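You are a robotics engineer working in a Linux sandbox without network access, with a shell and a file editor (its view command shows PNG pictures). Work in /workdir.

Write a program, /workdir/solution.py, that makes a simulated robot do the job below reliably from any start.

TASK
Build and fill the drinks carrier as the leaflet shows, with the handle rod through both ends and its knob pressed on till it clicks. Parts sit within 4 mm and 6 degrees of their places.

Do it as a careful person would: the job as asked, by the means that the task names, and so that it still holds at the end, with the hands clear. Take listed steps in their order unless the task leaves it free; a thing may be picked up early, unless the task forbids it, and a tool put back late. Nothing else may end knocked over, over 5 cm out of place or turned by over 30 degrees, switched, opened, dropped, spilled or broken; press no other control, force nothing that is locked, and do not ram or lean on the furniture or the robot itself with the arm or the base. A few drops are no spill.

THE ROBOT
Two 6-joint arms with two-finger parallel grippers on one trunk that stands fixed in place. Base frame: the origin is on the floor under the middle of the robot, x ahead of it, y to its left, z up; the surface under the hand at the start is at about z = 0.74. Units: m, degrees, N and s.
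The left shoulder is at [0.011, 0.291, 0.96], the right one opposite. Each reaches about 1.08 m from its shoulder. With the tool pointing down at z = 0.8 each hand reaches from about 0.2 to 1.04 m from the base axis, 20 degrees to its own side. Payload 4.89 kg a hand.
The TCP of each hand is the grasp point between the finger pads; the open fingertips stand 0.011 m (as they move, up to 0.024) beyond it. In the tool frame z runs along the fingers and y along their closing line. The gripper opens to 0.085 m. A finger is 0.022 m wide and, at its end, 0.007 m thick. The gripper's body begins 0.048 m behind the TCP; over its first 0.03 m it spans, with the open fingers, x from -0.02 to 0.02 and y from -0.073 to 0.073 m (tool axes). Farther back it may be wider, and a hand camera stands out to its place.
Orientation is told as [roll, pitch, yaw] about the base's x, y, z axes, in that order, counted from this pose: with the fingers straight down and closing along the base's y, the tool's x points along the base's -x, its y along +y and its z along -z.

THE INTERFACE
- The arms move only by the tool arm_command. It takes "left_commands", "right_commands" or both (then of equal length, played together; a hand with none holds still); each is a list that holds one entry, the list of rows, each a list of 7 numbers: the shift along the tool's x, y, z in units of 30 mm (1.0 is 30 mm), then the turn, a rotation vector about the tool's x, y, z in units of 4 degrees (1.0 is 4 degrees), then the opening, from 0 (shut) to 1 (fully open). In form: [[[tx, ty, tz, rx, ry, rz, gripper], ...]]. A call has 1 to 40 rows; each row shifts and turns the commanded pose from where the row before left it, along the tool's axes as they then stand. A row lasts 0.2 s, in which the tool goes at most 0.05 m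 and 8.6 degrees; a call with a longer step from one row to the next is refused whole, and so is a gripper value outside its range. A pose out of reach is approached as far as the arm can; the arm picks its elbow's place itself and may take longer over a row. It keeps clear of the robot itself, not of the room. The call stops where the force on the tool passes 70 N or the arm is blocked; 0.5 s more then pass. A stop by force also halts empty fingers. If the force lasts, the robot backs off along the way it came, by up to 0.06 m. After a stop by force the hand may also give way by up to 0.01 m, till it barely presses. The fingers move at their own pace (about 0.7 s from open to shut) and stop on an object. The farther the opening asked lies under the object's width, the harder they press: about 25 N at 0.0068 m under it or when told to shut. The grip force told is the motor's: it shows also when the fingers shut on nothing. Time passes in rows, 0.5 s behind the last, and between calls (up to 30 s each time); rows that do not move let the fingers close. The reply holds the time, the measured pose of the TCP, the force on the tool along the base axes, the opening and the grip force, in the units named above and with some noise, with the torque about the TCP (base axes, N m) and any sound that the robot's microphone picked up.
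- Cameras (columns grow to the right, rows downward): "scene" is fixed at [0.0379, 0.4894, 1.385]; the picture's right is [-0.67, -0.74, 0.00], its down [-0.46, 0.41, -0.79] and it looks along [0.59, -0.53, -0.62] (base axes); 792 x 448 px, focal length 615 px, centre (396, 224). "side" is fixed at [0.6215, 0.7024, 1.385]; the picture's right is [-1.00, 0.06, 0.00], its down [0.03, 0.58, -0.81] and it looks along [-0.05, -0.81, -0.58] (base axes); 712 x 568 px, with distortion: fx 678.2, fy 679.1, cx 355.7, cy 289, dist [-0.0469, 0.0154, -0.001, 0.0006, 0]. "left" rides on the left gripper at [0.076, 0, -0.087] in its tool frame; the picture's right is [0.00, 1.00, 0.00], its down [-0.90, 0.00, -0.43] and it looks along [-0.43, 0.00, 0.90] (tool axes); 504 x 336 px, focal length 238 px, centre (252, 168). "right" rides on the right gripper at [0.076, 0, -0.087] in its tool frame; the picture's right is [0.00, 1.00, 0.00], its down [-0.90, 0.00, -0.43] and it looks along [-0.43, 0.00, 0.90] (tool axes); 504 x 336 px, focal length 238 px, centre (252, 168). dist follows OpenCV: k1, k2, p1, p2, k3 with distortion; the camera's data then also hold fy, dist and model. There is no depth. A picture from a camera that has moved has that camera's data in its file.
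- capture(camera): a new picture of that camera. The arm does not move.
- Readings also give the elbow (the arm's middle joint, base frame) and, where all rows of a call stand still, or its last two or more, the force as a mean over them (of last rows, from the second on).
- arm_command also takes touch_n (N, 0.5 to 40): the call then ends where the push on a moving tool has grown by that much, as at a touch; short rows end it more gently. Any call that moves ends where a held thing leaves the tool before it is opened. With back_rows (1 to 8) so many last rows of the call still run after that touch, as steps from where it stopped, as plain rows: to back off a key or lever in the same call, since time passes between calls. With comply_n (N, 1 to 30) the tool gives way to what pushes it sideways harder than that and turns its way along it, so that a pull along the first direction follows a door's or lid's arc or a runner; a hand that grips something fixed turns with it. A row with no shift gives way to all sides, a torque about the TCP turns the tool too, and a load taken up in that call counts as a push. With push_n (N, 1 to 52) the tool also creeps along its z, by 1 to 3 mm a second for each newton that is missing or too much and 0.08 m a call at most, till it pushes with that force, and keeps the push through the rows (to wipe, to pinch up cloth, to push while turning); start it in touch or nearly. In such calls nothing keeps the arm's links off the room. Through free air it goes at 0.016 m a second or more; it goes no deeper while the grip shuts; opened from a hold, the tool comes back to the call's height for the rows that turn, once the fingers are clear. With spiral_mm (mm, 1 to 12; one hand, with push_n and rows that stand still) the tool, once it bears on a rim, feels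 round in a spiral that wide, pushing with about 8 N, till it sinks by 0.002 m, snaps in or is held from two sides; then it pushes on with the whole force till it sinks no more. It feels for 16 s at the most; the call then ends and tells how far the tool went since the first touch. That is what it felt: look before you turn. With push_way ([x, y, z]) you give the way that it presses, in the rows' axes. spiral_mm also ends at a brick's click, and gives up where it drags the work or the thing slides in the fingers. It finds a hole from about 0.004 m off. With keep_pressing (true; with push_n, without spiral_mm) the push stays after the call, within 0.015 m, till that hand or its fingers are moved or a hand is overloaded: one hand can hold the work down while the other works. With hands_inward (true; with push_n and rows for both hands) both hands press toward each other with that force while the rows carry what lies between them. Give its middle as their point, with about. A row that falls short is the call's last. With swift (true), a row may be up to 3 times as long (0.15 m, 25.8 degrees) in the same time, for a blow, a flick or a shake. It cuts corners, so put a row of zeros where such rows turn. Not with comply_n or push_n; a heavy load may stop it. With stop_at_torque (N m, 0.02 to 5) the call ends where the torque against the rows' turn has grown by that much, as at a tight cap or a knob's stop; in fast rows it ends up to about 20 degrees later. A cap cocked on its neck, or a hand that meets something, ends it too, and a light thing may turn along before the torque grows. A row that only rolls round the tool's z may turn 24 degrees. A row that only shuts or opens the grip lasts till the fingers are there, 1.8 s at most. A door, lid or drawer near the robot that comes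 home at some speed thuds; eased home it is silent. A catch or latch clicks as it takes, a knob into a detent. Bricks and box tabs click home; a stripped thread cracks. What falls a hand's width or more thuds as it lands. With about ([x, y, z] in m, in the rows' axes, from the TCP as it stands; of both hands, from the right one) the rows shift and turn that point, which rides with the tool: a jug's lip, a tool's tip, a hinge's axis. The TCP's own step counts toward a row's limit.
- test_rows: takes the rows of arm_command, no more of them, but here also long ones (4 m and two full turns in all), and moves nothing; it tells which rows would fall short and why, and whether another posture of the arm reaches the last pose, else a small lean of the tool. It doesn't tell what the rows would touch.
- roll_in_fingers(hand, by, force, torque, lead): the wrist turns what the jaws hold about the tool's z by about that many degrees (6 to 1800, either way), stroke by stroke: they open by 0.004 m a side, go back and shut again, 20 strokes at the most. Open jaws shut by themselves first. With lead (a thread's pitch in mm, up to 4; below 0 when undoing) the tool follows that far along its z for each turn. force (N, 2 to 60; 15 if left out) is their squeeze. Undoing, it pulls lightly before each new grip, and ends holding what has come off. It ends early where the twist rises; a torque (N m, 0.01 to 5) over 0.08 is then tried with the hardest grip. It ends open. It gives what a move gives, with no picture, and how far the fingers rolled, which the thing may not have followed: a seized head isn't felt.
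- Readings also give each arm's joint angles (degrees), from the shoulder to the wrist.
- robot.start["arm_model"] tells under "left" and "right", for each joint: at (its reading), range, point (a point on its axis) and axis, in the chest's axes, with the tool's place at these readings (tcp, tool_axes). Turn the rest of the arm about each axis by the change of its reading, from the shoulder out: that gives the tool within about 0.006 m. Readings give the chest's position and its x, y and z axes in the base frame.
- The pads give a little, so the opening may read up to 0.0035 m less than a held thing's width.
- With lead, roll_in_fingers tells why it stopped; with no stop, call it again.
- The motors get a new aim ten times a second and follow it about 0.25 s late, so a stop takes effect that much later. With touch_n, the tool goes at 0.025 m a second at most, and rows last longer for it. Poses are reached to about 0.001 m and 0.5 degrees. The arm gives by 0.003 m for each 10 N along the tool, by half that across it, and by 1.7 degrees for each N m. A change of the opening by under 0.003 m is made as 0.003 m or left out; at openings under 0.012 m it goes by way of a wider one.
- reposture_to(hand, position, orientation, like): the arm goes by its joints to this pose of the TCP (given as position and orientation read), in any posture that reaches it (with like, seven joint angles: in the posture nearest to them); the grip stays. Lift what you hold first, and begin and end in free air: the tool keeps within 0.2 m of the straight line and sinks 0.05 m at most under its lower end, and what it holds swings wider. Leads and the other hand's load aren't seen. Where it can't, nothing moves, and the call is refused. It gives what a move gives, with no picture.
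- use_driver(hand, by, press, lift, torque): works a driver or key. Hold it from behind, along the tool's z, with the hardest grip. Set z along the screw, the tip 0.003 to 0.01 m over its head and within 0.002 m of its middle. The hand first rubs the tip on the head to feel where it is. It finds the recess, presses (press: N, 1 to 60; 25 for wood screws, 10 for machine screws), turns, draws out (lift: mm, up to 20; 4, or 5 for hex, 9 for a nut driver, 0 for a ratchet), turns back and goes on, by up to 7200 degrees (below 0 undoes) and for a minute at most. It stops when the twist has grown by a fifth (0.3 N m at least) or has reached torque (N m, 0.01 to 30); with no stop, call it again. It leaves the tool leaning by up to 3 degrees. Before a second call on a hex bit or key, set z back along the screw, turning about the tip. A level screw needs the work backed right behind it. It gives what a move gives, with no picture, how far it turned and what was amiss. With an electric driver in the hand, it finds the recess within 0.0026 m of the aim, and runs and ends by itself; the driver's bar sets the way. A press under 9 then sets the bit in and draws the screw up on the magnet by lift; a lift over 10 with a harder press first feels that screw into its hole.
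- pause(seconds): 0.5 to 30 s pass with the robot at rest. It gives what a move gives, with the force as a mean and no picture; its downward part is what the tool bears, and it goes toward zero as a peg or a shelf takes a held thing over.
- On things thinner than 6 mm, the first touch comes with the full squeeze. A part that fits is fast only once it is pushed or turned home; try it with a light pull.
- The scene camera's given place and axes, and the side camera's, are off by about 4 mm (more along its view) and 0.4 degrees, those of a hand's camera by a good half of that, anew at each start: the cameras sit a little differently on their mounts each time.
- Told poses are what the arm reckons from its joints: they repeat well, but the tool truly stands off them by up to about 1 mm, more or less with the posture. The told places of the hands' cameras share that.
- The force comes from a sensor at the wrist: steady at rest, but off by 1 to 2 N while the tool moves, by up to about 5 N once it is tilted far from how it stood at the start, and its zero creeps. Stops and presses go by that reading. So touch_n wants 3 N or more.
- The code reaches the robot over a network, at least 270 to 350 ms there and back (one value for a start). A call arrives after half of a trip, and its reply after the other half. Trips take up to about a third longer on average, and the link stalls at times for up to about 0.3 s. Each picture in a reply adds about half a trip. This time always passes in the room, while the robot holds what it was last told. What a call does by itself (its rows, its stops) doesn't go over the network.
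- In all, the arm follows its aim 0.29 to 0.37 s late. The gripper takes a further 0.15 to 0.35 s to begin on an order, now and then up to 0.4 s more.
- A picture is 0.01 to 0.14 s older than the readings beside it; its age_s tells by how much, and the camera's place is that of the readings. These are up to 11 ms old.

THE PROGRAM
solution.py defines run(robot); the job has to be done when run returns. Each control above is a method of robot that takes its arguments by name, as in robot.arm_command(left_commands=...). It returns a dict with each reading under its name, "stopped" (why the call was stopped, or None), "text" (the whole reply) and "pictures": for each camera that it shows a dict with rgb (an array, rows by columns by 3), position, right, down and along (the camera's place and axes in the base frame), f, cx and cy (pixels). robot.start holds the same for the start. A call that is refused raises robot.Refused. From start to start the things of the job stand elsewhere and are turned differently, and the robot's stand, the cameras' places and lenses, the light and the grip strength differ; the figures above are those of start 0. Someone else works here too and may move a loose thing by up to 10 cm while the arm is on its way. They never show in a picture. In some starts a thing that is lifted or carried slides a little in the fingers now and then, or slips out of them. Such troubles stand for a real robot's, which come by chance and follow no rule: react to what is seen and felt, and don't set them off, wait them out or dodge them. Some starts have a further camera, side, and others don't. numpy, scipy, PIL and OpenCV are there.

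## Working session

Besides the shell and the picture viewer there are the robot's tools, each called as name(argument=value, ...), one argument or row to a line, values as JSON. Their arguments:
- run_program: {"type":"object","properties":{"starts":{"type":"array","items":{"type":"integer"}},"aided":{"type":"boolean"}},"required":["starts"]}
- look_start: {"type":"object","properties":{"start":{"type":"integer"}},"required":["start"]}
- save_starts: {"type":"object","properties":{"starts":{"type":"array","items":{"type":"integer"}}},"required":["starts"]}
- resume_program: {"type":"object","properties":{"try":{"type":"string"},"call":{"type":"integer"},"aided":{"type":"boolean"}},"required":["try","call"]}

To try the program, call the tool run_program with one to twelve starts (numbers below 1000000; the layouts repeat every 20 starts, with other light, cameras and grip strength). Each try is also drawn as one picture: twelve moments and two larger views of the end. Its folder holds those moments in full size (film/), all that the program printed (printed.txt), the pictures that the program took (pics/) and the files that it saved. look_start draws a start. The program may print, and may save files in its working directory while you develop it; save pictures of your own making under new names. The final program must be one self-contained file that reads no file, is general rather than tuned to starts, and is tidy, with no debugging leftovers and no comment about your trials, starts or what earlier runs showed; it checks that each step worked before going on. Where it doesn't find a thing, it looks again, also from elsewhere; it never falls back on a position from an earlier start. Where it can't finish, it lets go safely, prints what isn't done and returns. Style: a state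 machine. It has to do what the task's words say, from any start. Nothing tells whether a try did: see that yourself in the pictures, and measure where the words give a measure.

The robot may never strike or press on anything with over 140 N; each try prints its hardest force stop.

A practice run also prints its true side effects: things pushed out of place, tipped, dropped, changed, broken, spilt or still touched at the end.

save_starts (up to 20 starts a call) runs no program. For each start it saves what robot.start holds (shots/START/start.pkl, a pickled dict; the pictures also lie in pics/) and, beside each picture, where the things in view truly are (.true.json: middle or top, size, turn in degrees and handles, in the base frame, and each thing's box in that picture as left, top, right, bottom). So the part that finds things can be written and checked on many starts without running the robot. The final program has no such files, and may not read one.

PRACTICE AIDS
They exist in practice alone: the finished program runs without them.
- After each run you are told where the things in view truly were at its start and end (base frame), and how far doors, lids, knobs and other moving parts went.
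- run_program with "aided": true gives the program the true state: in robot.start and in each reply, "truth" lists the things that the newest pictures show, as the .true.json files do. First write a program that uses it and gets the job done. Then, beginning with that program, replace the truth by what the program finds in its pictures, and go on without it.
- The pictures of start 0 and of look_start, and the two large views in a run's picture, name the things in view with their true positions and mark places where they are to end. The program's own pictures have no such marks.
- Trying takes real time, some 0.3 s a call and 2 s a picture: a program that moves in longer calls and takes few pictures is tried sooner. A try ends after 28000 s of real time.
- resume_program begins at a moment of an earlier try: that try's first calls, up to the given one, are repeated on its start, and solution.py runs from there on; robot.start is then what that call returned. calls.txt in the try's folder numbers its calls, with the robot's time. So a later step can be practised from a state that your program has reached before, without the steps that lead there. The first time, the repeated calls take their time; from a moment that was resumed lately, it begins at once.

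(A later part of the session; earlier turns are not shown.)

```bash
cd /workdir/dev; cat p6_job.py p6b_find.py
```

```text
# ---------------------------------------------------------------- the parts, their grips and their places

Grip = collections.namedtuple("Grip", "tool width opening cost")
Stop = collections.namedtuple("Stop", "back yaw within")
SEATED = Stop(0, 0, None)
KNOB_ON_ROD = pose(SHAFT * Z, turn(X, 180))
SAG = 0.0007


class Part(Body):
    """A thing to be built in.

    turns: the poses in which it looks the same. rests: the orientations in which it can lie. holds: the grips that
    can seat it; rescues: further grips, for when it has fallen. seats: its possible poses in the carrier. stops: its
    way in, told as distances back from the seat along `way`; where a stop has a `within`, the part is looked at
    till it is that near to its aim.
    """

    def __init__(self, name, shape, colour, turns, rests, holds, rescues, seats, way, stops):
        super().__init__(name, shape, colour)
        self.turns, self.rests, self.holds, self.rescues = turns, rests, holds, rescues
        self.seats, self.way, self.stops = seats, way, stops
        self.seat, self.error = None, 0
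        self.searches = self.picks = self.reseats = 0
        self.places, self.missed = [], []

    def before(self, seat, stop):
        return seat @ pose(-stop.back * self.way, turn(Z, stop.yaw))

    def lose(self):
        super().lose()
        self.seat, self.spread = None, LOOSE


def rolls(step):
    return [spin(Z, angle) for angle in range(0, 360, step)]


def across(along, above, yaw, pitch=0):
    """A tool pose that meets a part's z axis from the side."""
    return spin(Y, -90) @ tool_pose((along, 0, above), yaw, pitch)


def divider(name, colour, half, slot_side, yaw, holds, stops):
    """holds: the tool's offset along the plate, its height and its pitch, the best first."""
    faces = DIVIDER_THICKNESS, 0.016
    holds = [Grip(tool_pose((-offset, 0, height), 0, pitch), *faces, 0.15 * i) for i, (offset, height, pitch) in enumerate(holds)]
    rescues = [Grip(spin(X, 90) @ tool_pose((x, 0, 0.0167 + 0.00012 * abs(pitch)), yaw, pitch), DIVIDER_HEIGHT, 0.069, 0.02 * abs(pitch))
               for x in (-0.05, -0.035, -0.02, 0.02, 0.035, 0.05) for yaw in (0, 180) for pitch in (0, -20, 20)]
    rescues += [Grip(spin(Y, side) @ tool_pose((x, 0, top), yaw, pitch), *faces, 0)
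                for side, top, xs in ((0, 0.032, (-0.045, 0.045)), (180, 0.032, (-0.04, 0.04)), (90, half, (0,)), (-90, half, (0,)))
                for x in xs for yaw in (0, 180) for pitch in (-40, 0, 40)]
    return Part(name, divider_shape(half, slot_side), colour, rolls(180), [np.eye(3), turn(X, 90), turn(X, -90)],
                holds, rescues, [upright(0, 0, FLOOR + DIVIDER_HEIGHT / 2, yaw)], -Z, stops)


def bottle(name, colour, diagonal):
    holds = [Grip(tool_pose((0, 0, BOTTLE_HEIGHT - 0.008), 0, pitch) @ pose(-0.0095 * Z), 2 * CAP_RADIUS, 0.046, 0.06 * abs(pitch))
             for pitch in (0, -22, 22)]
    rescues = [Grip(across(along, above, yaw, pitch), 2 * BOTTLE_RADIUS, 0.066, 0.01 * abs(pitch) + 20 * above)
               for along in (0.025, 0.05) for above in (0.002, 0.012) for yaw in (0, 180) for pitch in (0, -25, 25)]
    return Part(name, bottle_shape(), colour, rolls(30), [np.eye(3), turn(Y, 90)], holds, rescues,
                [pose(k * CELL * [1, diagonal, 0] + FLOOR * Z) for k in (-1, 1)], -Z,
                [Stop(0.185, 0, 0.008), Stop(0.08, 0, 0.004), Stop(0.012, 0, 0.003)])


def rod():
    holds = [Grip(across(-0.014, above, yaw, pitch), 2 * KNOB_RADIUS, 0.042, 0.001 * yaw + 30 * above + 0.005 * abs(pitch))
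             for above in (0.006, 0.0125) for yaw in (0, 180) for pitch in (0, -18, 18)]
    rescues = [Grip(across(along, 0.0175, yaw, pitch), 0.016, 0.03, 0.01 * abs(pitch))
               for along in (0.045, 0.08, 0.12) for yaw in (0, 180) for pitch in (0, -25, 25)]
    seats = [lying(-k * HALF_LENGTH, 0, HOLE_HEIGHT, 90 - 90 * k) for k in (-1, 1)]
    return Part("handle rod", rod_shape(), "dark wood", rolls(15), [turn(Y, 90)], holds, rescues, seats, Z,
                [Stop(SHAFT + PEG + 0.02, 0, 0.005), Stop(SHAFT + 0.004, 0, 0.0015), Stop(0.05, 0, 0.002), Stop(0.014, 0, 0.0015)])


def knob():
    sides = 2 * KNOB_RADIUS, 0.042
    holds = [Grip(across(-0.0125, 0, yaw, pitch) @ pose(-(0.019 + 0.00003 * abs(pitch)) * Z), *sides, 0.002 * yaw + 0.03 * abs(pitch))
             for yaw in (0, 180) for pitch in (0, -14, 14, -26, 26)]
    rescues = [Grip(pose(-KNOB / 2 * Z) @ spin(X, end) @ tool_pose((0, 0, 0.018)), *sides, 0) for end in (0, 180)]
    return Part("end knob", knob_shape(), "dark wood", rolls(15), [np.eye(3), turn(X, 180), turn(Y, 90)], holds, rescues, [], Z,
                [Stop(PEG + 0.015, 0, 0.002), Stop(0.006, 0, None)])


# ---------------------------------------------------------------- planning

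Pick = collections.namedtuple("Pick", "arm grip")


class Planner(Workcell):
    """Knows the things of the job, and chooses arms, grips and seats for the parts."""

    def __init__(self, robot):
        self.carrier = Body("carrier", carrier_shape())
        self.leaflet = Body("leaflet", leaflet_shape(), "print")
        self.handle_board = Body("handle board", board_shape((-0.055, 0.05), 0.009, 0.028))
        self.knob_board = Body("knob board", board_shape((0.03,), 0.015, 0.025))
        self.short = divider("short divider", "wood", 0.064, 1, 90,
                             [(0, 0.02, 0), (0, 0.035, 0), (0.025, 0.03, 0), (-0.025, 0.03, 0), (0.025, 0.035, 20)],
                             [Stop(0.185, 0, 0.008), Stop(0.055, 0, 0.0015)])
        self.long = divider("long divider", "dark wood", 0.07, -1, 0,
                            [(0.036, 0.035, 20), (0.042, 0.035, 12), (0.041, 0.035, 26), (0.027, 0.035, 0)],
                            [Stop(0.185, 20, 0.008), Stop(0.074, 20, 0.0025), Stop(0.07, 0, None)])
        self.bottles = [bottle("zobo bottle", "red", 1) for _ in "ab"] + [bottle("kunu bottle", "yellow", -1) for _ in "ab"]
        self.rod, self.knob = rod(), knob()
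        self.parts = [self.short, self.long, *self.bottles, self.rod, self.knob]
        self.furniture = [self.handle_board, self.knob_board, self.carrier, self.leaflet]
        trunk = Body("trunk", trunk_shape())
        trunk.pose = np.eye(4)
        super().__init__(robot, [trunk, self.carrier, self.leaflet, self.handle_board, self.knob_board, *self.parts])

    def free_seats(self, part):
        if part is self.knob:
            return [shifted(self.rod.seat, -SAG * Z) @ KNOB_ON_ROD]
        taken = [p.seat[:3, 3] for p in self.parts if p.seat is not None and p.name == part.name]
        return [s for s in part.seats if all(np.linalg.norm(s[:3, 3] - t) > 0.02 for t in taken)]

    def entered(self, part):
        """The free seat that a part is already on its way into, or None."""
        for seat in self.free_seats(part):
            within = inverse(self.carrier.pose @ seat) @ part.pose
            alike = min(part.turns, key=lambda t: apart(t, within)[1])
            aside = (apply(within, part.shape.landmarks) - apply(alike, part.shape.landmarks))[:, :2]
            depth = part.stops[0].back + within[:3, 3] @ part.way
            if apart(alike, within)[1] < 20 and np.linalg.norm(aside, axis=1).min() < 0.012 and depth > 0.017:
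                return seat @ alike
        return None

    def awkwardness(self, arm, tool):
        lean = np.degrees(np.arccos(np.clip(-tool[2, 2], -1, 1)))
        twisted = abs(arm.posture(tool)[1]) if lean < 64 else 180
        if twisted > 165:
            return np.inf
        return 0.003 * lean + 0.0005 * twisted + 0.01 * max(0, twisted - 140) + 0.5 * (0.6 - arm.side * tool[1, 3])

    def tightness(self, arm, tools, gaps, part):
        """A cost that grows as the hand comes near to things at these tool poses."""
        room = FAR
        for tool, gap in itertools.product(tools, gaps):
            room = min(room, self.clearance(arm, tool, gap, [part]))
            if room <= 0:
                return np.inf
        if not any(all(self.spacing(arm, tool, rest) > 0.025 for tool in tools) for rest in self.rests(self.other(arm))):
            return np.inf
        return max(0, 1 - room / 0.007)

    def pick_cost(self, arm, part, grip):
        tool = part.pose @ grip.tool
        tools = [withdrawn(tool, up) for up in (0, 0.015, 0.03, 0.05)]
        tools += [shifted(tools[-1], Z * up) for up in np.linspace(0.03, max(0.03, OVERHEAD + 0.02 - tool[2, 3]), 3)]
        failures = sum(np.abs(tool - failed).max() < 0.02 for failed in part.missed)
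        return self.tightness(arm, tools, (grip.opening, grip.width), part) + 0.5 * failures

    def seating(self, arm, part, grip):
        """The cost and the pose in the carrier of the best seat for a part held like this."""
        seats = [seat @ t for seat in self.free_seats(part) for t in part.turns]
        least, best = np.inf, None
        for cost, k in sorted((self.awkwardness(arm, self.carrier.pose @ seat @ grip.tool), k) for k, seat in enumerate(seats)):
            if cost >= least:
                break
            tools = [part.before(self.carrier.pose @ seats[k], stop) @ grip.tool for stop in [SEATED] + part.stops]
            cost += self.tightness(arm, tools, (grip.opening, grip.width), part)
            if part is self.knob and cost < least:
                cost += self.backing(self.other(arm), tools)[0]
            if cost < least:
                least, best = cost, seats[k]
        return least, best

    def backing(self, arm, beside):
        """The cost and the tool pose for shut fingers behind the rod's head, with the other tool at `beside`."""
        rod_pose = self.carrier.pose @ self.rod.seat
        tools = [rod_pose @ roll @ across(-HEAD - 0.011, 0.01, yaw) for roll in rolls(15) for yaw in (0, 180)]
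        for cost, tool in sorted(((self.awkwardness(arm, tool), tool) for tool in tools), key=lambda c: c[0]):
            ends = tool, shifted(tool, -0.025 * rod_pose[:3, 2])
            if cost < np.inf and all(self.clearance(arm, end, 0, [self.rod]) > 0.006 for end in ends) \
                    and min(self.spacing(arm, end, b) for end in ends for b in beside) > ARM_ROOM + 0.01:
                return cost, tool
        return np.inf, None

    def best_picks(self, part, grips, later):
        """The picks that are possible, cheapest first; later(arm, i) is what grips[i] costs from there on."""
        arms, later = self.arms, functools.cache(later)
        queue = [(grip.cost + self.awkwardness(arm, part.pose @ t @ grip.tool), 0, k, i, j)
                 for k, arm in enumerate(arms) for i, grip in enumerate(grips) for j, t in enumerate(part.turns)]
        queue = sorted(entry for entry in queue if entry[0] < np.inf)
        while queue:
            cost, stage, k, i, j = queue.pop(0)
            grip = grips[i]._replace(tool=part.turns[j] @ grips[i].tool)
            if stage == 2:
                yield Pick(arms[k], grip)
                continue
            cost += later(arms[k], i) if stage else self.pick_cost(arms[k], part, grip)
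            if cost < np.inf:
                bisect.insort(queue, (cost, stage + 1, k, i, j))

    def plan_pick(self, part):
        """A pick that can seat the part, else one from which the other hand can take it over, else None."""
        direct = self.best_picks(part, part.holds, lambda arm, i: self.seating(arm, part, part.holds[i])[0])
        relayed = (pick for pick in self.best_picks(part, part.holds + part.rescues, lambda arm, i: 0)
                   if self.plan_meeting(part, pick))
        return next(itertools.chain(direct, relayed), None)

    def plan_meeting(self, part, given):
        """The other hand's pick, and the pose of the part in the air, for a hand-over; None if there is none."""
        giver, taker = given.arm, self.other(given.arm)
        for hold in sorted(part.holds, key=lambda grip: grip.cost):
            grips = [hold._replace(tool=t @ hold.tool) for t in part.turns]
            grips = [g for g in grips if -0.45 < g.tool[:3, 2] @ given.grip.tool[:3, 2] < 0.55 and hands_clear(given.grip, g)]
            if not grips or self.seating(taker, part, hold)[1] is None:
                continue
            options = []
            for grip, share in itertools.product(grips, (0.5, 0.38, 0.62)):
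                level = Rotation.align_vectors([-Z], [unit(share * grip.tool[:3, 2] + (1 - share) * given.grip.tool[:3, 2])])[0]
                for x, yaw in itertools.product((0.42, 0.5, 0.58), range(0, 360, 20)):
                    at = pose((x, 0, 1.04), turn(Z, yaw) @ level.as_matrix())
                    cost = self.awkwardness(giver, at @ given.grip.tool) + self.awkwardness(taker, at @ grip.tool)
                    options.append((cost + (at @ given.grip.tool)[1, 2] * giver.side + (at @ grip.tool)[1, 2] * taker.side, at, grip))
            for cost, at, grip in sorted(options, key=lambda option: option[0])[:80]:
                ours, theirs = ([at @ g.tool @ pose(-back * Z) for back in (0, 0.09)] for g in (given.grip, grip))
                if cost < np.inf and all(self.clearance(arm, tool, FULL_GAP, [part]) > 0.02
                                         for arm, tools in ((giver, ours), (taker, theirs)) for tool in tools) \
                        and all(self.spacing(giver, a, b, hands=False) > ARM_ROOM for a in ours for b in theirs):
                    return Pick(taker, grip), at
        return None

    def plan_drag(self, part):
        """An arm, a tool pose with shut fingertips on the part, and a shift to where a grip suits it; or None."""
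        start, skin = part.pose, apply(part.pose, part.shape.skin)
        length = start[:3, :3] @ np.diag(np.ptp(part.shape.landmarks, axis=0))[np.ptp(part.shape.landmarks, axis=0).argmax()]
        rolls_aside = part.shape.profiles and abs(start[2, 2]) < 0.8
        tools = []
        for share, yaw, pitch in itertools.product((0.12, -0.12, 0.35, -0.35), range(0, 360, 30), (0, -20, 20)):
            spot = part.middle + share * length
            spot[2] = skin[np.linalg.norm((skin - spot)[:, :2], axis=1) < 0.012, 2].max(initial=spot[2]) + 0.0002 * abs(pitch)
            tool = tool_pose(spot, yaw, pitch) @ pose(-fingertip(0) * Z)
            tools += [(self.awkwardness(arm, tool) + abs(share) + 0.01 * abs(pitch), arm, tool) for arm in self.arms]
        tools = [(arm, tool) for cost, arm, tool in sorted(tools, key=lambda t: t[0]) if cost < np.inf
                 and self.tightness(arm, [shifted(tool, up * Z) for up in (0, 0.03, 0.08, 0.15)], (0,), part) < np.inf]
        least = min(0.002, self.gap_round(part, shifted(start, 0.003 * Z)) - 0.001)
        for distance, angle in itertools.product((0.025, 0.045, 0.07, 0.1, 0.14), range(0, 360, 15)):
            steps = np.outer(np.arange(0.01, distance + 0.016, 0.01), turn(Z, angle) @ unit(length * [1, 1, 0] + 1e-6 * X))
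            end = part.middle + steps[-1]
            if rolls_aside and 20 < angle % 180 < 160 or not (0.26 < end[0] < self.far_side and abs(end[1]) < 0.55) \
                    or any(self.gap_round(part, shifted(start, step + 0.003 * Z)) < least for step in steps):
                continue
            try:
                part.pose = shifted(start, steps[-2])
                suited = self.plan_pick(part)
            finally:
                part.pose = start
            for arm, tool in tools if suited else ():
                if all(self.clearance(arm, shifted(tool, step), 0, [part]) > 0.002 for step in steps[::-1]):
                    return arm, tool, steps[-1]
        return None

    def gap_round(self, body, at):
        """How far a body at that pose stays from the table and from the other bodies."""
        skin = apply(at, body.shape.skin)
        return min(skin[:, 2].min() - TABLE, *(b.shape.clearance(apply(inverse(b.pose), skin)) for b in self.known(body)))


def hands_clear(first, second):
    """Whether a hand can come in along its axis to one grip while another keeps, opens and leaves the other."""
    for one, two in ((first, second), (second, first)):
        still = hand_shape(round(1000 * one.width))
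        for back, gap in ((0, two.width), (0, two.opening), (0.02, two.opening), (0.04, two.opening)):
            between = inverse(one.tool) @ two.tool @ pose(-back * Z)
            if still.clearance(apply(between, hand_shape(round(1000 * gap)).skin)) < 0.002:
                return False
    return True


# ---------------------------------------------------------------- finding and following things

OVERVIEW = (0.52, 0.22, 25), (0.45, 0.2, -5)
FOUND, GONE = 0.62, 0.45


def standing_trials(middle, half_x, half_y, z, yaw, half_yaw, count=70000):
    """Random upright orientations, and places in an area."""
    x, y, angle = np.random.default_rng(0).uniform(-1, 1, (3, count))
    places = np.column_stack([middle[0] + half_x * x, middle[1] + half_y * y, np.full(count, z)])
    return Rotation.from_rotvec(np.outer(np.radians(yaw + half_yaw * angle), Z)).as_matrix(), places


def fallen_trials(part, spot, scatters, count=300000):
    """Random orientations and places, scattered round a spot, in which a part may have come to lie."""
    random = np.random.default_rng(part.searches)
    tips = Rotation.from_rotvec(random.normal(size=(count, 3)) * random.choice([0.01, 0.12, 0.7], (count, 1)))
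    yaws = Rotation.from_rotvec(np.outer(random.uniform(0, 2 * np.pi, count), Z))
    axes = (yaws * tips).as_matrix() @ np.array(part.rests)[random.integers(len(part.rests), size=count)]
    places = spot + random.normal(size=(count, 3)) * random.choice(scatters, (count, 1)) - axes @ part.shape.bounds.mean(0)
    lifts = random.uniform(size=count) * random.choice([0.011, 0.03, 0.15], count, p=[0.75, 0.15, 0.1])
    places[:, 2] = TABLE + lifts - (axes[:, 2] @ part.shape.vertices[::3].T).min(1)
    on_table = (places[:, 0] > 0.15) & (np.abs(places[:, 1]) < 0.75)
    return axes[on_table], places[on_table]


def rolled(part, at):
    """The same pose of a round part that lies on its side, with its x axis as far down as can be."""
    if not part.shape.profiles or abs(at[2, 2]) > 0.97:
        return at
    return at @ spin(Z, heading(-at[2, :2]))


class Finder(Planner):
    """Finds the things in the hands' pictures, and keeps up with them."""

    def idle(self, near):
        """The empty hands, first the one on that point's side."""
        return sorted((arm for arm in self.arms if not arm.held), key=lambda arm: -arm.side * near[1])

    def overview(self):
        """Pictures of the whole table from above."""
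        views = []
        for (x, y, pitch), side in itertools.product(OVERVIEW, (1, -1)):
            arm = self.idle(side * Y)[0]
            self.fingers(arm, FULL_GAP)
            self.travel(arm, tool_pose((x, y * side, 1.2), 0, pitch))
            views.append(self.snap(arm))
        return views

    def look_round(self, spot, views, count=3, arms=None):
        """Pictures of a spot on the table, from sides that differ from each other and from those of these views."""
        spot, found = np.array([spot[0], spot[1], TABLE + 0.02]), []
        tools = [looking_at(spot, distance, yaw, pitch, 0.2) for yaw in range(-180, 180, 20)
                 for distance, pitch in ((0.34, 5), (0.34, 25), (0.42, 10))]
        for arm in arms or self.idle(spot):
            if len(found) >= count:
                break
            self.make_way(arm, spot)
            free = [tool for tool in tools if self.free(arm, tool)]
            for _ in range(count - len(found)):
                taken = [unit(view.camera[:3, 3] - spot) for view in views + found] or [Z]
                free.sort(key=lambda tool: max(unit(apply(tool, CAMERA[:3, 3]) - spot) @ line for line in taken) + tool[2, 3])
                found += self.visit(arm, free)
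        return found

    def make_way(self, arm, spot):
        """Readies an empty hand to look at a spot."""
        self.fingers(arm, FULL_GAP)
        with contextlib.suppress(Blocked):
            self.make_room(arm, [tool_pose((np.clip(spot[0], 0.4, 0.7) + dx, spot[1], 1.05)) for dx in (-0.08, 0.08)])

    def put(self, body, at):
        """Sets a body's pose; what is built into the carrier goes with it."""
        body.pose = at
        for part in self.parts:
            if body is self.carrier and part.seat is not None:
                part.pose = None if at is None else at @ part.seat

    def sits(self, body, at):
        """Whether a body could rest at that pose: on something, and not inside it."""
        twins = [b for b in self.known(body) if b.name == body.name]
        return -0.0065 < self.gap_round(body, at) < 0.006 and all(discrepancy(body, at, twin.pose) > 0.03 for twin in twins)

    def credible(self, body, found, views):
        return found.support > GONE and tint(body, found.pose, views) > 0.45 and self.sits(body, found.pose)

    def find(self, body, views, trials):
        """Looks for an upright body among the trials, and takes its pose if the views show it."""
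        guesses = search(body, views, self.known(), *trials, slack(5, 5, 0, 0, 0, 2), 4)
        fits = [fit([about(body, STANDING, at)], views, self.known(), slide=5)[0] for at in guesses]
        fits = [found for found in fits if self.credible(body, found, views)]
        if fits:
            self.put(body, slid(guesses[0], max(fits, key=merit).pose, Z))
            body.spread = STANDING

    def locate(self, guess, views):
        """The pose of a body that the views must show about where it is guessed to be."""
        for scale in (1, 2.5):
            found = track(guess._replace(spread=guess.spread * scale), views, self.known())
            if found.support > GONE + 0.05 * scale and found.count > 20:
                return found.pose
        raise Trouble(f"the {guess.body.name} is not where it was")

    def follow(self, body, views):
        """Brings the pose of a body that rests somewhere up to date."""
        at = self.locate(about(body, body.spread), views)
        self.put(body, slid(body.pose, at, Z) if body.spread is STANDING else at)

    def review(self, views, bodies):
        """Forgets those of the loose bodies that the views should show, but do not, and returns them."""
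        gone = []
        for body in bodies:
            if body.pose is None or any(arm.held is body for arm in self.arms) or body in self.parts and body.seat is not None:
                continue
            seen = fit([about(body, body.spread / 4)], views, self.known())[0]
            if seen.count > 60 and seen.support < FOUND:
                try:
                    self.follow(body, views)
                except Trouble:
                    body.lose()
                    self.put(body, None)
                    gone.append(body)
        return gone

    def best_way_up(self, part, at, views):
        """The fit near that pose, or that with the part turned over, whichever the views bear out better."""
        middle = pose(part.shape.bounds.mean(0))
        first = track(about(part, LOOSE, at), views, self.known())
        over = fit([about(part, LOOSE, first.pose @ middle @ spin(X, 180) @ inverse(middle))], views, self.known())[0]
        return max(first, over, key=merit)

    def candidates(self, part, views, spot, scatters):
        """Fits, at different places round a spot, of a part that may lie anyhow; the best first."""
        guesses = search(part, views, self.known(), *fallen_trials(part, spot, scatters), slack(5, 5, 4, 9, 9, 6))
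        fits = [self.best_way_up(part, at, views) for at in guesses]
        fits += [track(about(part, STANDING, at), views, self.known()) for at in part.places]
        kept = []
        for found in sorted(fits, key=merit, reverse=True):
            if self.credible(part, found, views) and all(np.linalg.norm(part.centre(found.pose) - part.centre(k.pose)) > 0.03 for k in kept):
                kept.append(found)
        return kept
```

```bash
cd /workdir/dev; cat p7_states.py
```

```text
# ---------------------------------------------------------------- the job

TOLERANCE = 0.004
MOST_TROUBLES, MOST_SEARCHES, MOST_PICKS, MOST_SNAGS = 30, 5, 10, 3
FEELERS = 0.0008 * np.array([[0, 0, 0], [0, 0, 0], Y, -Y, X, -X, 2 * Y, -2 * Y, X + Y, -X - Y, X - Y, Y - X])


class Job(Finder):
    """The state machine: each state does one step, checks it and returns the next state."""

    def __init__(self, robot):
        super().__init__(robot)
        self.part = self.arm = self.hold = self.seat = self.stage = None
        self.panorama, self.close_ups = [], []
        self.calibrated = self.inspected = False
        self.troubles = self.snags = self.jams = 0

    # -------- the held part and its way in

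    def aim_for(self, stop):
        """The tool pose that brings the part to a stop; after jams it is a little to one side."""
        seat = self.carrier.pose @ self.seat @ pose(FEELERS[self.jams % len(FEELERS)])
        return self.part.before(seat, stop) @ inverse(self.arm.grip)

    def shortfall(self):
        return -apply(inverse(self.carrier.pose @ self.seat), self.part.pose[:3, 3]) @ self.part.way

    def held_guess(self):
        return Guess(self.part, self.arm.pose @ inverse(self.hold.tool), HELD, self.arm.pose)

    def see_grip(self, views):
        """Finds how the part sits in the fingers; it can only have slid between the pads."""
        guess = self.held_guess()
        self.part.pose = slid(guess.pose, self.locate(guess, views), self.arm.pose[:3, 1])
        self.arm.grip = inverse(self.arm.pose) @ self.part.pose
        self.hold = self.hold._replace(tool=inverse(self.arm.grip))

    def look(self):
        """Sees, with both hands' cameras, how the held part stands to the carrier."""
        part, arm = self.part, self.arm
        besides = [arm.pose, self.aim_for(part.stops[0]), self.aim_for(SEATED)]
        self.fingers(self.other(arm), FULL_GAP)
        views = self.observe(self.other(arm), [self.held_guess(), about(self.carrier, STANDING)], [self.snap(arm)], besides)
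        self.follow(self.carrier, views)
        self.see_grip(views)
        held, carrier = fit([self.held_guess(), about(self.carrier, STANDING)], views, self.known())
        part.pose = self.carrier.pose @ inverse(carrier.pose) @ held.pose
        arm.grip = inverse(arm.pose) @ part.pose

    def take(self, pick):
        """Shuts the fingers on the part, and checks that they hold it."""
        arm, grip = pick
        self.fingers(arm, 0)
        if not -0.004 < arm.gap - grip.width < 0.0025:
            raise Trouble(f"the fingers missed the {self.part.name}")
        self.arm, self.hold = pick
        arm.held, arm.grip = self.part, inverse(grip.tool)

    def let_go(self, arm):
        """Opens the fingers a little, if they press on something, and lifts the hand clear."""
        arm.held = None
        if arm.opening == 0 and arm.gap > 0.0015:
            self.fingers(arm, self.hold.opening if arm.gap < self.hold.opening - 0.004 else min(FULL_GAP, arm.gap + 0.01))
        self.rise(arm)

    def back_up(self, stage):
        """Takes the part back along its way in, from stop to stop."""
        for self.stage in range(self.stage, stage - 1, -1):
            self.move(self.arm, self.aim_for(self.part.stops[self.stage]), 0.006)

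    def measure(self, part, views):
        """Sees how far a part that is built in stands from its seat, and returns its pose."""
        self.follow(self.carrier, views)
        guess = about(part, SETTLED, self.locate(about(part, SETTLED), views))
        found, carrier = fit([guess, about(self.carrier, STANDING)], views, self.known())
        part.error = discrepancy(part, found.pose, carrier.pose @ part.seat)
        return found.pose

    def sits_well(self, part):
        """The rod may stand out a little till the knob draws it home."""
        allowed = 0.8 * TOLERANCE + 0.001 * part.reseats
        return part.error < allowed + 0.004 * (part is self.rod and self.knob.seat is None)

    # -------- states

    def survey(self):
        """Finds the boards, the carrier and the leaflet, and the parts that stand in their places."""
        views = self.panorama = self.overview()
        self.review(views, self.furniture + self.parts)
        areas = {self.handle_board: ((0.5, 0.25), 0.22, 0.24, TABLE, 0, 30), self.knob_board: ((0.5, -0.25), 0.22, 0.24, TABLE, 0, 30),
                 self.carrier: ((0.5, 0), 0.22, 0.27, TABLE, heading(self.carrier.last[:3, 0]), 90),
                 self.leaflet: ((0.7, 0.15), 0.2, 0.35, TABLE, 0, 30)}
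        homes = {self.short: (self.knob_board, upright(0.11, 0, BOARD_TOP + DIVIDER_HEIGHT / 2, 90)),
                 self.long: (self.handle_board, upright(0.11, 0, BOARD_TOP + DIVIDER_HEIGHT / 2, 90)),
                 self.rod: (self.handle_board, lying(-0.1, 0.078, 0.031, -90)),
                 self.knob: (self.knob_board, lying(-0.1, 0.041, 0.031, 90))}
        for body in self.furniture:
            if body.pose is not None:
                continue
            self.find(body, views, standing_trials(*areas[body]))
            if body.pose is None:
                self.find(body, views + self.look_round(areas[body][0], views), standing_trials(*areas[body]))
            if body.pose is None:
                raise Trouble(f"the {body.name} is not to be seen")
            for part, (board, home) in homes.items():
                if board is body and not part.places:
                    part.pose, part.spread = board.pose @ home, STANDING
        self.far_side = self.leaflet.pose[0, 3] + 0.2
        for part in self.bottles:
            if part.pose is None:
                self.find(part, views, standing_trials((0.5, 0), 0.3, 0.58, TABLE + BOARD_TOP, 0, 0, 30000))
        return self.choose if self.calibrated else self.calibrate

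    def calibrate(self):
        """Each hand looks at the carrier from around it, to learn how its camera sits and how the arms differ."""
        for arm in self.arms:
            tools = [looking_at(self.carrier.middle, distance, yaw * arm.side, pitch, 0.15)
                     for yaw, pitch, distance in ((-110, 20, 0.26), (-20, -8, 0.27), (70, 20, 0.26), (0, 12, 0.34))]
            self.make_room(arm, tools)
            views = [view for tool in tools for view in self.visit(arm, [tool])]
            views += self.look_round(self.carrier.middle, views, 3 - len(views), [arm])
            at = fit([about(self.carrier, STANDING)], views, self.known(), slide=14, calibrate=True)[0].pose
            at = fit([about(self.carrier, slack(10, 10, 1, 0.1, 0.1, 5), at)], views, self.known(), calibrate=True)[0].pose
            if arm is self.arms[0]:
                self.put(self.carrier, slid(self.carrier.pose, at, Z))
            offset = (self.carrier.pose - at)[:3, 3]
            supports = [fit([about(self.carrier, POSTURE_SLACK, at)], [view], self.known())[0].support for view in views]
            if min(supports) < GONE or np.mean(supports) < FOUND or np.linalg.norm(offset) > 0.005:
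                arm.mount = np.eye(4)
                raise Trouble("the pictures do not agree on where the carrier stands")
            arm.camera_offset += offset
            arm.tool_offset += offset + np.mean([(v.told - v.tool @ CAMERA)[:3, 3] for v in views], axis=0)
            arm.aim = arm.pose
        self.calibrated = True
        return self.choose

    def choose(self):
        """First what is in the hand, then what is lost, then the leaflet's next part."""
        if any(arm.held for arm in self.arms):
            return self.carry if self.snags < MOST_SNAGS else self.put_down
        lost, loose = [p for p in self.parts if p.pose is None], [p for p in self.parts if p.seat is None]
        if not loose:
            return self.finish
        self.part = (lost or loose)[0]
        if self.part is self.rod and not self.inspected:
            return self.inspect
        if self.part.searches >= MOST_SEARCHES or self.part.picks >= MOST_PICKS:
            return self.give_up
        return self.seek if lost else self.fetch

    def seek(self):
        """Looks for a part that is not where it was: first near there, then farther and from other places."""
        part = self.part
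        spot = part.middle + turn(Z, 100 * part.searches) @ X * 0.15 * (part.searches > 1)
        scatters = (0.02, 0.06, 0.15) if part.searches == 0 else (0.06, 0.2, 0.4)
        part.searches += 1
        views = self.panorama + self.look_round(spot, self.panorama if part.searches > 1 else [])
        for rough in self.candidates(part, views, part.middle, scatters)[:3]:
            part.pose = rough.pose
            try:
                arm = self.idle(part.middle)[0]
                self.make_way(arm, part.middle)
                closer = self.observe(arm, [about(part, LOOSE)])
            finally:
                part.pose = None
            for found in self.candidates(part, closer + views[-3:], part.centre(rough.pose), (0.004, 0.012))[:1]:
                if found.support > FOUND + 0.025 * (2 - part.searches):
                    part.pose, part.spread, part.searches = rolled(part, found.pose), LOOSE, 0
                    return self.choose
        raise Trouble(f"the {part.name} is not to be seen")

    def fetch(self):
        """Has a close look at the part and at what stands round it."""
        part = self.part
        part.picks += 1
        pick = self.plan_pick(part)
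        arm = pick.arm if pick else self.idle(part.middle)[0]
        self.make_way(arm, part.middle)
        self.close_ups = self.observe(arm, [about(part, part.spread)], most=1 if part.spread is STANDING else 2)
        near = [b for b in self.furniture + self.parts if np.linalg.norm(b.middle - part.middle) < 0.2 and not self.panorama]
        for body in self.review(self.close_ups, [part] + near):
            raise Trouble(f"the {body.name} is not where it was")
        self.follow(part, self.close_ups)
        return self.grasp

    def grasp(self):
        part, self.panorama = self.part, []
        pick = self.plan_pick(part)
        if pick is None:
            return self.drag
        arm, grip = pick
        tool, self.hold = part.pose @ grip.tool, grip
        part.missed.append(tool)
        self.fingers(arm, grip.opening)
        self.make_room(arm, [tool, shifted(withdrawn(tool, 0.05), Z * max(0.03, OVERHEAD - 0.02 - tool[2, 3]))])
        self.travel(arm, withdrawn(tool, 0.04))
        try:
            self.follow(part, [self.snap(arm)] + self.close_ups)
            tool = part.pose @ grip.tool
            self.settle(arm, withdrawn(tool, 0.035))
            if self.feel(arm, tool, 0.003):
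                raise Trouble(f"the fingers met something at the {part.name}")
            self.take(pick)
        except Trouble:
            part.lose()
            raise
        part.missed.pop()
        self.snags = self.jams = 0
        self.seat = self.entered(part)
        if self.seat is not None:
            self.stage = max(k for k, stop in enumerate(part.stops) if k == 0 or stop.back > self.shortfall())
            return self.retreat
        part.places.append(part.pose)
        self.move(arm, withdrawn(tool, 0.04), 0.008)
        return self.carry

    def drag(self):
        """Draws a part that no grip suits, under the fingertips, to where one does."""
        part, plan = self.part, self.plan_drag(self.part)
        if plan is None:
            part.lose()
            raise Trouble(f"no grip suits the {part.name}")
        arm, tool, shift = plan
        self.fingers(arm, 0)
        self.make_room(arm, [shifted(tool, up * Z + k * shift) for up in (0, 0.15) for k in (0, 1)])
        self.travel(arm, shifted(tool, 0.03 * Z))
        if self.feel(arm, shifted(tool, -0.008 * Z), 0.002, 3):
            self.play({arm: [arm.aim] * 4 + arm.line(arm.aim, shifted(arm.aim, shift), 0.005)}, push_n=5)
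            arm.aim, part.pose = arm.pose, shifted(part.pose, shift)
        part.lose()
        self.rise(arm)
        return self.survey

    def hand_over(self):
        """Passes the part, in the air, to the other hand, in a grip that can seat it."""
        part, giver, taker = self.part, self.arm, self.other(self.arm)
        self.fingers(taker, FULL_GAP)
        for looked in (False, True):
            meeting = self.plan_meeting(part, Pick(giver, self.hold))
            if meeting is None:
                return self.put_down
            (_, grip), at = meeting
            self.travel(giver, at @ self.hold.tool)
            if not looked:
                self.see_grip(self.observe(taker, [self.held_guess()], [self.snap(giver)]))
        given, back = self.hold, pose(-0.09 * Z)
        self.fingers(taker, grip.opening)
        self.travel(taker, part.pose @ grip.tool @ back)
        self.see_grip([self.snap(giver), self.snap(taker)])
        if not hands_clear(self.hold, grip):
            raise Trouble(f"the {part.name} has slid too far to be taken over")
        leaving, opening = taker, grip.opening
        try:
            self.settle(taker, part.pose @ grip.tool @ pose(-0.045 * Z))
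            if self.feel(taker, part.pose @ grip.tool, 0.003):
                raise Trouble(f"the fingers met something while taking over the {part.name}")
            self.take(Pick(taker, grip))
            leaving, opening, giver.held = giver, given.opening, None
        finally:
            self.fingers(leaving, opening)
            self.move(leaving, leaving.aim @ back, 0.01)
        return self.carry

    def carry(self):
        self.seat = self.seating(self.arm, self.part, self.hold)[1]
        if self.seat is None:
            return self.hand_over
        tools = [self.aim_for(stop) for stop in self.part.stops + [SEATED]]
        self.make_room(self.arm, tools)
        self.travel(self.arm, tools[0])
        self.stage = 0
        return self.align

    def align(self):
        """Looks and corrects till the part is at its stop."""
        part, arm = self.part, self.arm
        stop = part.stops[self.stage]
        for _ in range(4):
            if stop.within:
                self.look()
            tools = [self.aim_for(s) for s in part.stops[self.stage:] + [SEATED]]
            if min(self.clearance(arm, tool, self.hold.opening, [part]) for tool in tools) < -0.0015:
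                raise Trouble(f"the {part.name} is held so that the hand would not fit")
            self.make_room(arm, tools)
            miss = discrepancy(part, part.pose, tools[0] @ arm.grip)
            self.settle(arm, tools[0])
            if not stop.within or miss < stop.within:
                break
        if stop is not part.stops[-1]:
            return self.advance
        return self.back_rod if part is self.knob else self.insert

    def advance(self):
        if self.feel(self.arm, self.aim_for(self.part.stops[self.stage + 1]), 0.004):
            return self.retreat
        self.stage += 1
        return self.align

    def insert(self):
        """Goes on till the part bears on the carrier's floor, or the rod's head is at the carrier's end."""
        self.feel(self.arm, self.aim_for(SEATED if self.part is self.rod else Stop(-0.006, 0, None)), 0.002)
        if abs(self.shortfall()) > 0.0025:
            self.look()
        return self.release if self.shortfall() < 0.0025 else self.retreat

    def retreat(self):
        """The part is not home: goes back to the last stop with a look."""
        self.jams += 1
        if self.jams % 4 == 0:
            raise Trouble(f"the {self.part.name} sticks {1000 * self.shortfall():.0f} mm short of its seat")
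        self.back_up(max(k for k, stop in enumerate(self.part.stops[:self.stage + 1]) if stop.within))
        return self.align

    def back_rod(self):
        """The free hand sets its shut fingers against the rod's head."""
        arm = self.other(self.arm)
        tool = self.backing(arm, [self.arm.pose, self.aim_for(SEATED)])[1]
        if tool is None:
            raise Trouble("no hand can get behind the rod")
        self.fingers(arm, 0)
        away = shifted(tool, -0.02 * self.rod.pose[:3, 2])
        self.travel(arm, away)
        self.settle(arm, away)
        self.feel(arm, tool, 0.001)
        return self.press

    def press(self):
        """Both hands press toward each other till the knob clicks."""
        arm, backer, axis = self.arm, self.other(self.arm), self.rod.pose[:3, 2]
        self.feel(arm, self.aim_for(SEATED), 0.001)
        self.heard = ""
        for _ in range(16):
            self.play({arm: [shifted(arm.aim, -0.001 * axis)] * 3, backer: [shifted(backer.aim, 0.0005 * axis)] * 3})
            clicked = "snap" in self.heard or "click" in self.heard
            if clicked or arm.force @ axis > 35:
                break
        self.play({a: [shifted(a.pose, k * 0.001 * axis)] * 2 for a, k in ((arm, 1), (backer, -1))})
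        self.move(backer, shifted(backer.aim, -0.015 * axis))
        if clicked:
            self.part.seat, arm.held = self.seat, None
        self.rise(backer)
        return self.release if clicked else self.retreat

    def release(self):
        self.part.seat, self.stage = self.seat, None
        self.let_go(self.arm)
        return self.verify

    def verify(self):
        """Sees that the part sits in its place; if not, it is to be taken again."""
        part, views = self.part, []
        for arm in self.idle(self.arm.side * Y):
            self.make_way(arm, part.middle)
            views = self.observe(arm, [about(part, SETTLED), about(self.carrier, STANDING)], views)
            try:
                at = self.measure(part, views)
            except Trouble:
                at = None
            if at is not None and self.sits_well(part):
                return self.choose
        if at is None:
            self.follow(self.carrier, views)
            part.lose()
            raise Trouble(f"the {part.name} is not in its seat")
        seat, part.seat, part.spread = part.seat, None, LOOSE
        part.pose, part.reseats = at, part.reseats + 1
        if part is self.knob or self.plan_pick(part) is None:
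            part.seat = seat
        return self.choose

    def inspect(self):
        """Before the rod bars the way: sees that no bottle was shifted by a later one."""
        views, self.inspected = self.look_round(self.carrier.middle, [], 2), True
        for self.part in self.bottles:
            with contextlib.suppress(Trouble):
                self.measure(self.part, views)
                if self.sits_well(self.part):
                    continue
            return self.verify
        return self.choose

    def put_down(self):
        """Sets the part down where it has rested before, to take it anew."""
        part, arm = self.part, self.arm
        tools = [place @ t @ self.hold.tool for place in part.places if self.sits(part, place) for t in part.turns]
        tools = [tool for tool in tools if self.awkwardness(arm, tool) < np.inf and self.clearance(arm, tool, self.hold.opening, [part]) > 0]
        if tools:
            tool = min(tools, key=lambda tool: self.awkwardness(arm, tool))
            self.travel(arm, withdrawn(tool, 0.04))
            self.feel(arm, withdrawn(tool, -0.02), 0.002)
        else:
            self.travel(arm, shifted(arm.pose, (part.places[0][:3, 3] - part.middle) * [1, 1, 0]))
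            self.lower(arm)
        part.lose()
        self.let_go(arm)
        return self.survey

    def lower(self, arm):
        """Goes straight down till the load touches something."""
        self.feel(arm, shifted(arm.pose, Z * (TABLE - OVERHEAD - self.headroom(arm, arm.pose) - 0.02)), 0.003)

    def recover(self):
        """Gets the hands out into free air, to take stock."""
        self.troubles += 1
        self.snags += 1
        if self.troubles > MOST_TROUBLES:
            return self.give_up
        for arm in sorted(self.arms, key=lambda a: a.held is not None):
            if not arm.held:
                self.let_go(arm)
            elif self.stage is not None:
                self.back_up(0)
        self.stage = None
        return self.survey

    def give_up(self):
        for arm in self.arms:
            with contextlib.suppress(Trouble):
                if arm.held and self.stage is None:
                    self.put_down()
            with contextlib.suppress(Trouble):
                if arm.held:
                    self.lower(arm)
            with contextlib.suppress(Trouble):
                self.let_go(arm)
        return self.finish

    def finish(self):
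        for arm in sorted(self.arms, key=lambda a: -a.side * a.pose[1, 3]):
            with contextlib.suppress(Trouble):
                self.travel(arm, self.rests(arm)[0])
        undone = [f"the {p.name} is not built in" if p.seat is None else f"the {p.name} is {1000 * p.error:.0f} mm off its place"
                  for p in self.parts if p.seat is None or p.error > TOLERANCE]
        print("Not done: " + "; ".join(undone) + "." if undone else "The carrier is built and filled.")


def run(robot):
    job = Job(robot)
    state = job.survey
    while state:
        try:
            state = state()
        except Trouble as trouble:
            print(f"{state.__name__}: {trouble}")
            state = job.recover
```

```bash
cd /workdir/dev; cat dbg.py inject.sh ev.sh resume.py; cat t_rescue.py; ls ../runs | tail -8
```

```text
# ================================================================ DEBUG (development only)
import pickle, time, os, sys
np.set_printoptions(precision=1, suppress=True, linewidth=200)
_RESUME = None
_INJECT = None
_D = dict(n=0, calls=0, truth=None, fit=None, t=0, last={}, k=0, states={})
def _mm(v): return np.round(np.asarray(v) * 1000, 1)
_LOG = open('log.txt', 'w', buffering=1)
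_print = print
def print(*a): _print(*a); _log('PRINT', *a)
def _log(*a): _print(f"[{_D['calls']} {_D['t']:.0f}s]", *a, file=_LOG)
class _Robot:
    def __init__(s, r): s.r = r; s.start = r.start; s.Refused = r.Refused; s.seen(r.start)
    def seen(s, reply):
        if reply.get('truth'):
            _D['truth'] = reply['truth']
            for t in reply['truth']:
                old = _D['last'].setdefault(t['name'], [])
                key = (*t['centre'], t['tilt'])
                if old and not any(np.abs(np.subtract(o, key)[:3]).max() < .0015 and abs(o[3] - key[3]) < 2 for o in old):
                    _log('      truth', t['name'], t['centre'], 'yaw', t['yaw'], 'tilt', t['tilt']); old.append(key)
                elif not old: old.append(key)
    def inject(s, k):
        j = _D.get('job'); arm = j and j.arm
        if not _INJECT or not arm or not arm.held or arm.name + '_commands' not in k or j.stage is not None or sys._getframe(4).f_code.co_name not in ('move', 'travel'): return k
        part = arm.held; rng = np.random.default_rng()
        if not hasattr(part, '_left'):
            part._left = rng.choice([rng.integers(2, 6), rng.integers(6, 10), rng.integers(10, 24)]) if rng.random() < _INJECT.get(part.name.split()[-1], 0) else 1e9
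        rows = k[arm.name + '_commands'][0]
        if part._left >= len(rows): part._left -= len(rows); return k
        n = int(part._left); part._left = 1e9; o = min(1, (j.hold.width + .012) / FULL_GAP); still = [0] * 6
        s.r.arm_command(**{arm.name + '_commands': [(rows[:max(0, n - 2)] + [r[:6] + [o] for r in rows[max(0, n - 2):n + 1]] + [still + [o]] * 2)[:40]]}); _D['calls'] += 1
        _log('PRINT INJECTED', part.name, n); s.stop = arm
        return {arm.name + '_commands': [[still + [0]]]}
    def __getattr__(s, name):
        f = getattr(s.r, name)
        def call(**k):
            k = s.inject(k) if name == 'arm_command' else k
            reply = f(**k); _D['calls'] += 1; _D['t'] = reply.get('time', _D['t']); s.seen(reply)
            if s.__dict__.pop('stop', None): reply = {**reply, 'stopped': 'injected'}
            if name == 'test_rows' and 'every row is in reach' not in reply['text']: _log('TEST', reply['text'][:300])
            if name == 'arm_command':
                h = 'left' if 'left_commands' in k else 'right'
                extra = [l for l in reply['text'].splitlines() if not l.startswith(('left_', 'right_', 'time', 'chest')) and 'joints allow' not in l]
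                if reply['stopped'] or extra:
                    _log('  move', h, {a: b for a, b in k.items() if 'commands' not in a}, 'F', reply[h + '_ft_force'], 'gap', reply[h + '_finger_gap'], ' | '.join(extra).split('; the commanded')[0][:260])
            return reply
        return call
def _vdump(v):
    return dict(rgb=cv2.imencode('.png', v.rgb)[1], told=v.told, arm=v.arm.name, mount=v.arm.mount, focal=v.arm.focal, centre=v.arm.centre, tool=v.tool, tools=v._tools)
def _vinit(self, picture, arm, arms, _f=View.__init__):
    _f(self, picture, arm, arms); self._tools = {a.name: (a.pose, a.gap) for a in arms}
View.__init__ = _vinit
def _vid(v):
    if not hasattr(v, '_id'):
        v._id = _D['n']; _D['n'] += 1; pickle.dump(_vdump(v), open(f'v{v._id:03d}.pkl', 'wb'))
    return v._id
def _err(body, at):
    ts = [t for t in (_D['truth'] or []) if t['name'].endswith(body.name)]
    if not ts: return '', None
    c = body.centre(at); t = min(ts, key=lambda t: np.linalg.norm(c - t['centre']))
    return f"err {_mm(c - t['centre'])} tilt {np.degrees(np.arccos(min(1, at[2, 2]))):.1f}/{t['tilt']}", t
def _report(job, tag, guess, f, views):
    body = guess.body; d = difference(guess.frame, f.pose @ inverse(guess.pose) @ guess.frame); txt, t = _err(body, f.pose)
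    _log(f"  {tag}#{_D['k']} {body.name} v{[_vid(v) for v in views]} {f.support:.2f}/{f.count} moved {_mm(d[:3])} {np.degrees(d[3:])}", txt)
    pickle.dump(dict(i=job.bodies.index(body), guess=guess[1:], found=f.pose, views=[_vid(v) for v in views], truth=t,
                     poses=[b.pose for b in job.bodies]), open(f"f{_D['k']:03d}.pkl", 'wb')); _D['k'] += 1
def _track(guess, views, bodies, _f=track):
    f = _f(guess, views, bodies)
    if sys._getframe(1).f_code.co_name == 'locate': _report(_D['job'], 'fit', guess, f, views)
    return f
track = _track
def _wrap(cls, name, before=None, after=None):
    f = getattr(cls, name)
    def g(self, *a, **k):
        if before: before(self, *a, **k)
        r = None
        try:
            r = f(self, *a, **k); return r
        finally:
            if after: after(self, r, *a, **k)
    g.__name__ = name
    setattr(cls, name, g)
def _plan(s, r, part, *a):
    if r:
        t = part.pose @ r.grip.tool
        _log('  plan', r.arm.name, 'grasp', _mm(r.grip.tool[:3, 3]), np.degrees(r.arm.lean_and_yaw(t)), 'room', _mm(s.clearance(r.arm, t, r.grip.opening, [part])))
_wrap(Job, 'plan_pick', after=_plan)
def _cands(s, r, part, views, *a):
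    for f in (r or [])[:3]: _report(s, 'cand', about(part, LOOSE, f.pose), f, views)
    if not r: _log('  no candidates', [_vid(v) for v in views])
_wrap(Job, 'candidates', after=_cands)
def _looked(s, r):
    if s.part.pose is not None and s.arm.held:
        d = difference(s.part.before(s.carrier.pose @ s.seat, s.part.stops[s.stage]), s.part.pose); e = difference(s.arm.pose @ inverse(s.hold.tool), s.part.pose)
        _log('  look', _mm(d[:3]), np.degrees(d[3:]), 'joint', _mm(e[:3]), np.degrees(e[3:]))
_wrap(Job, 'look', after=_looked)
def _felt(s, r, arm, goal, *a, **k):
    d = difference(goal, arm.pose); _log('  feel', arm.name, 'off', _mm(d[:3]), np.round(np.degrees(d[3:]), 2), 'stopped' if r else '')
_wrap(Job, 'feel', after=_felt)
_wrap(Job, 'measure', after=lambda s, r, p, v: _log('  measure', p.name, _mm(p.error)))
_wrap(Job, 'calibrate', after=lambda s, r: _log('  cal', [(_mm(difference(np.eye(4), a.mount)[:3]), _mm(a.tool_offset)) for a in s.arms]))
_wrap(Job, 'retreat', before=lambda s: _log('JAM', s.part.name, 'short', _mm(s.shortfall()), 'F', s.arm.force))
def _noroute(s, r, arm, goal, alone=False):
    if r is None and sys._getframe(2).f_code.co_name == 'travel' and alone:
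        up = lambda t: shifted(t, Z * (1.15 - t[2, 3])); stops = [arm.aim, up(arm.aim), up(goal), goal]; gap = max(arm.gap, arm.opening)
        _log('  noroute', arm.name, [[(int(1000 * s.spacing(arm, t)), int(1000 * s.clearance(arm, t, gap)), int(arm.posture(t)[1])) for t in arm.line(a, b, .08, 30)] for a, b in zip(stops, stops[1:])])
_wrap(Job, 'route', after=_noroute)
def _enc(j, v):
    if isinstance(v, Body): return ('B', j.bodies.index(v))
    if isinstance(v, Arm): return ('A', j.arms.index(v))
    if isinstance(v, Grip): return ('P', [_enc(j, x) for x in v])
    if v is STANDING: return ('S', 0)
    return ('V', list(v) if isinstance(v, list) else v)
def _dec(j, e): return j.bodies[e[1]] if e[0] == 'B' else j.arms[e[1]] if e[0] == 'A' else Grip(*[_dec(j, x) for x in e[1]]) if e[0] == 'P' else STANDING if e[0] == 'S' else e[1]
def _state(j, n):
    _D['job'] = j
    if n not in ('choose', 'advance'): _log(n.upper(), j.part.name if j.part else '', j.stage if n == 'align' else j.arm.name if n == 'carry' else '', f'cpu {time.process_time():.0f}')
    keep = lambda o, ks: {k: _enc(j, getattr(o, k)) for k in ks.split() if hasattr(o, k)}
    _D['states'].setdefault(_D['calls'], dict(state=n, job=keep(j, 'part arm hold seat stage calibrated inspected far_side troubles snags jams'), bodies=[keep(b, 'pose last spread seat error searches picks reseats places missed') for b in j.bodies],
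                                              arms=[keep(a, 'mount tool_offset camera_offset held grip aim opening reading gap') for a in j.arms]))
    pickle.dump(_D['states'], open('states.pkl', 'wb'))
for _n in 'survey calibrate choose seek fetch grasp carry align advance insert retreat back_rod press release verify recover hand_over drag inspect put_down finish give_up'.split():
    _wrap(Job, _n, before=lambda s, n=_n: _state(s, n))
_run = run
def run(robot):
    r = _Robot(robot)
    if _RESUME:
        S = _RESUME_DATA; r.start = S['start']; _D['calls'] = _RESUME[1]
        def survey(j, _f=Job.survey):
            Job.survey = _f
            for o, d in [(j, S['job'])] + list(zip(j.bodies, S['bodies'])) + list(zip(j.arms, S['arms'])):
                for k, e in d.items(): setattr(o, k, _dec(j, e))
            return getattr(j, _RESUME[2] or S['state'])
        Job.survey = survey
    st = {k: v for k, v in r.start.items() if k not in ('pictures', 'truth')}
    st['pictures'] = {k: {**p, 'rgb': np.zeros(p['rgb'].shape, np.uint8)} for k, p in r.start['pictures'].items()}
    pickle.dump(st, open('start.pkl', 'wb'))
    try: _run(r)
    except Exception:
        import traceback; _print('CRASH'); _log('PRINT CRASH', traceback.format_exc())
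#!/bin/bash
# inject.sh "dict(divider=1,bottle=.5,rod=1,knob=1)"
cd /workdir/dev; ./build.sh; rm -f ../log.txt; sed -i "s/^_INJECT = None/_INJECT = $1; MOST_TROUBLES = 60/" ../solution.py
#!/bin/bash
# ev.sh RUNPREFIX: troubles and end of each try
for d in $(ls -d /workdir/runs/$1_* | sort -V); do echo "== $(basename $d) $(tail -1 $d/calls.txt)"; grep -h "PRINT\|heard\|noroute\|TEST\|left the tool" $d/log.txt | cut -c1-${2:-150}; done
# resume.py RUN CALL [state]: builds a solution.py that goes on from that call of that run
import sys,pickle,subprocess,zlib,base64
run,call=sys.argv[1],int(sys.argv[2]); subprocess.run(['/workdir/dev/build.sh'])
S=pickle.load(open(f'/workdir/runs/{run}/states.pkl','rb'))[call]; S['start']=pickle.load(open(f'/workdir/runs/{run}/start.pkl','rb'))
blob=base64.b64encode(zlib.compress(pickle.dumps(S))).decode()
s=open('/workdir/solution.py').read().replace('_RESUME = None',f'import zlib, base64\n_RESUME = {(run,call,sys.argv[3] if len(sys.argv)>3 else None)!r}\n_RESUME_DATA = pickle.loads(zlib.decompress(base64.b64decode("{blob}")))')
open('/workdir/solution.py','w').write(s); print(S['state'])
from fake import *
import dd
def run(n):
    f=f'/workdir/tmp/good{n}.pkl'
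    if not os.path.exists(f): return
    run_,k=dd.ALL[n]; D=pickle.load(open(f'/workdir/runs/{run_}/drops.pkl','rb')); d=D[k]; s=int(run_[9:]); good=pickle.load(open(f,'rb'))
    def prepare(j):
        for b,p in zip(j.bodies[:5],d['poses']): b.pose=p
        part=j.bodies[d['i']]
        for q in j.parts[:j.parts.index(part)]:
            q.seat=j.free_seats(q)[0] if q is not j.rod else q.seats[int((j.carrier.pose@q.seats[1])[1,3]>(j.carrier.pose@q.seats[0])[1,3])]; q.pose=j.carrier.pose@q.seat
        part.pose=rolled(part,good); part.spread=LOOSE; j.inspected=True
    j,txt=play(s,prepare,'choose',True)
    print(n,s,j.part.name,np.round(good[:3,3],2),f'tilt {np.degrees(np.arccos(min(1,good[2,2]))):.0f}',txt,flush=True)
import os
if __name__=='__main__':
    for n in ([int(x) for x in sys.argv[2:]] or range(int(sys.argv[1]),34,2)): run(n)
014_start1
014_start13
014_start16
014_start3
014_start7
014_start8
015_start16
015_start2
```

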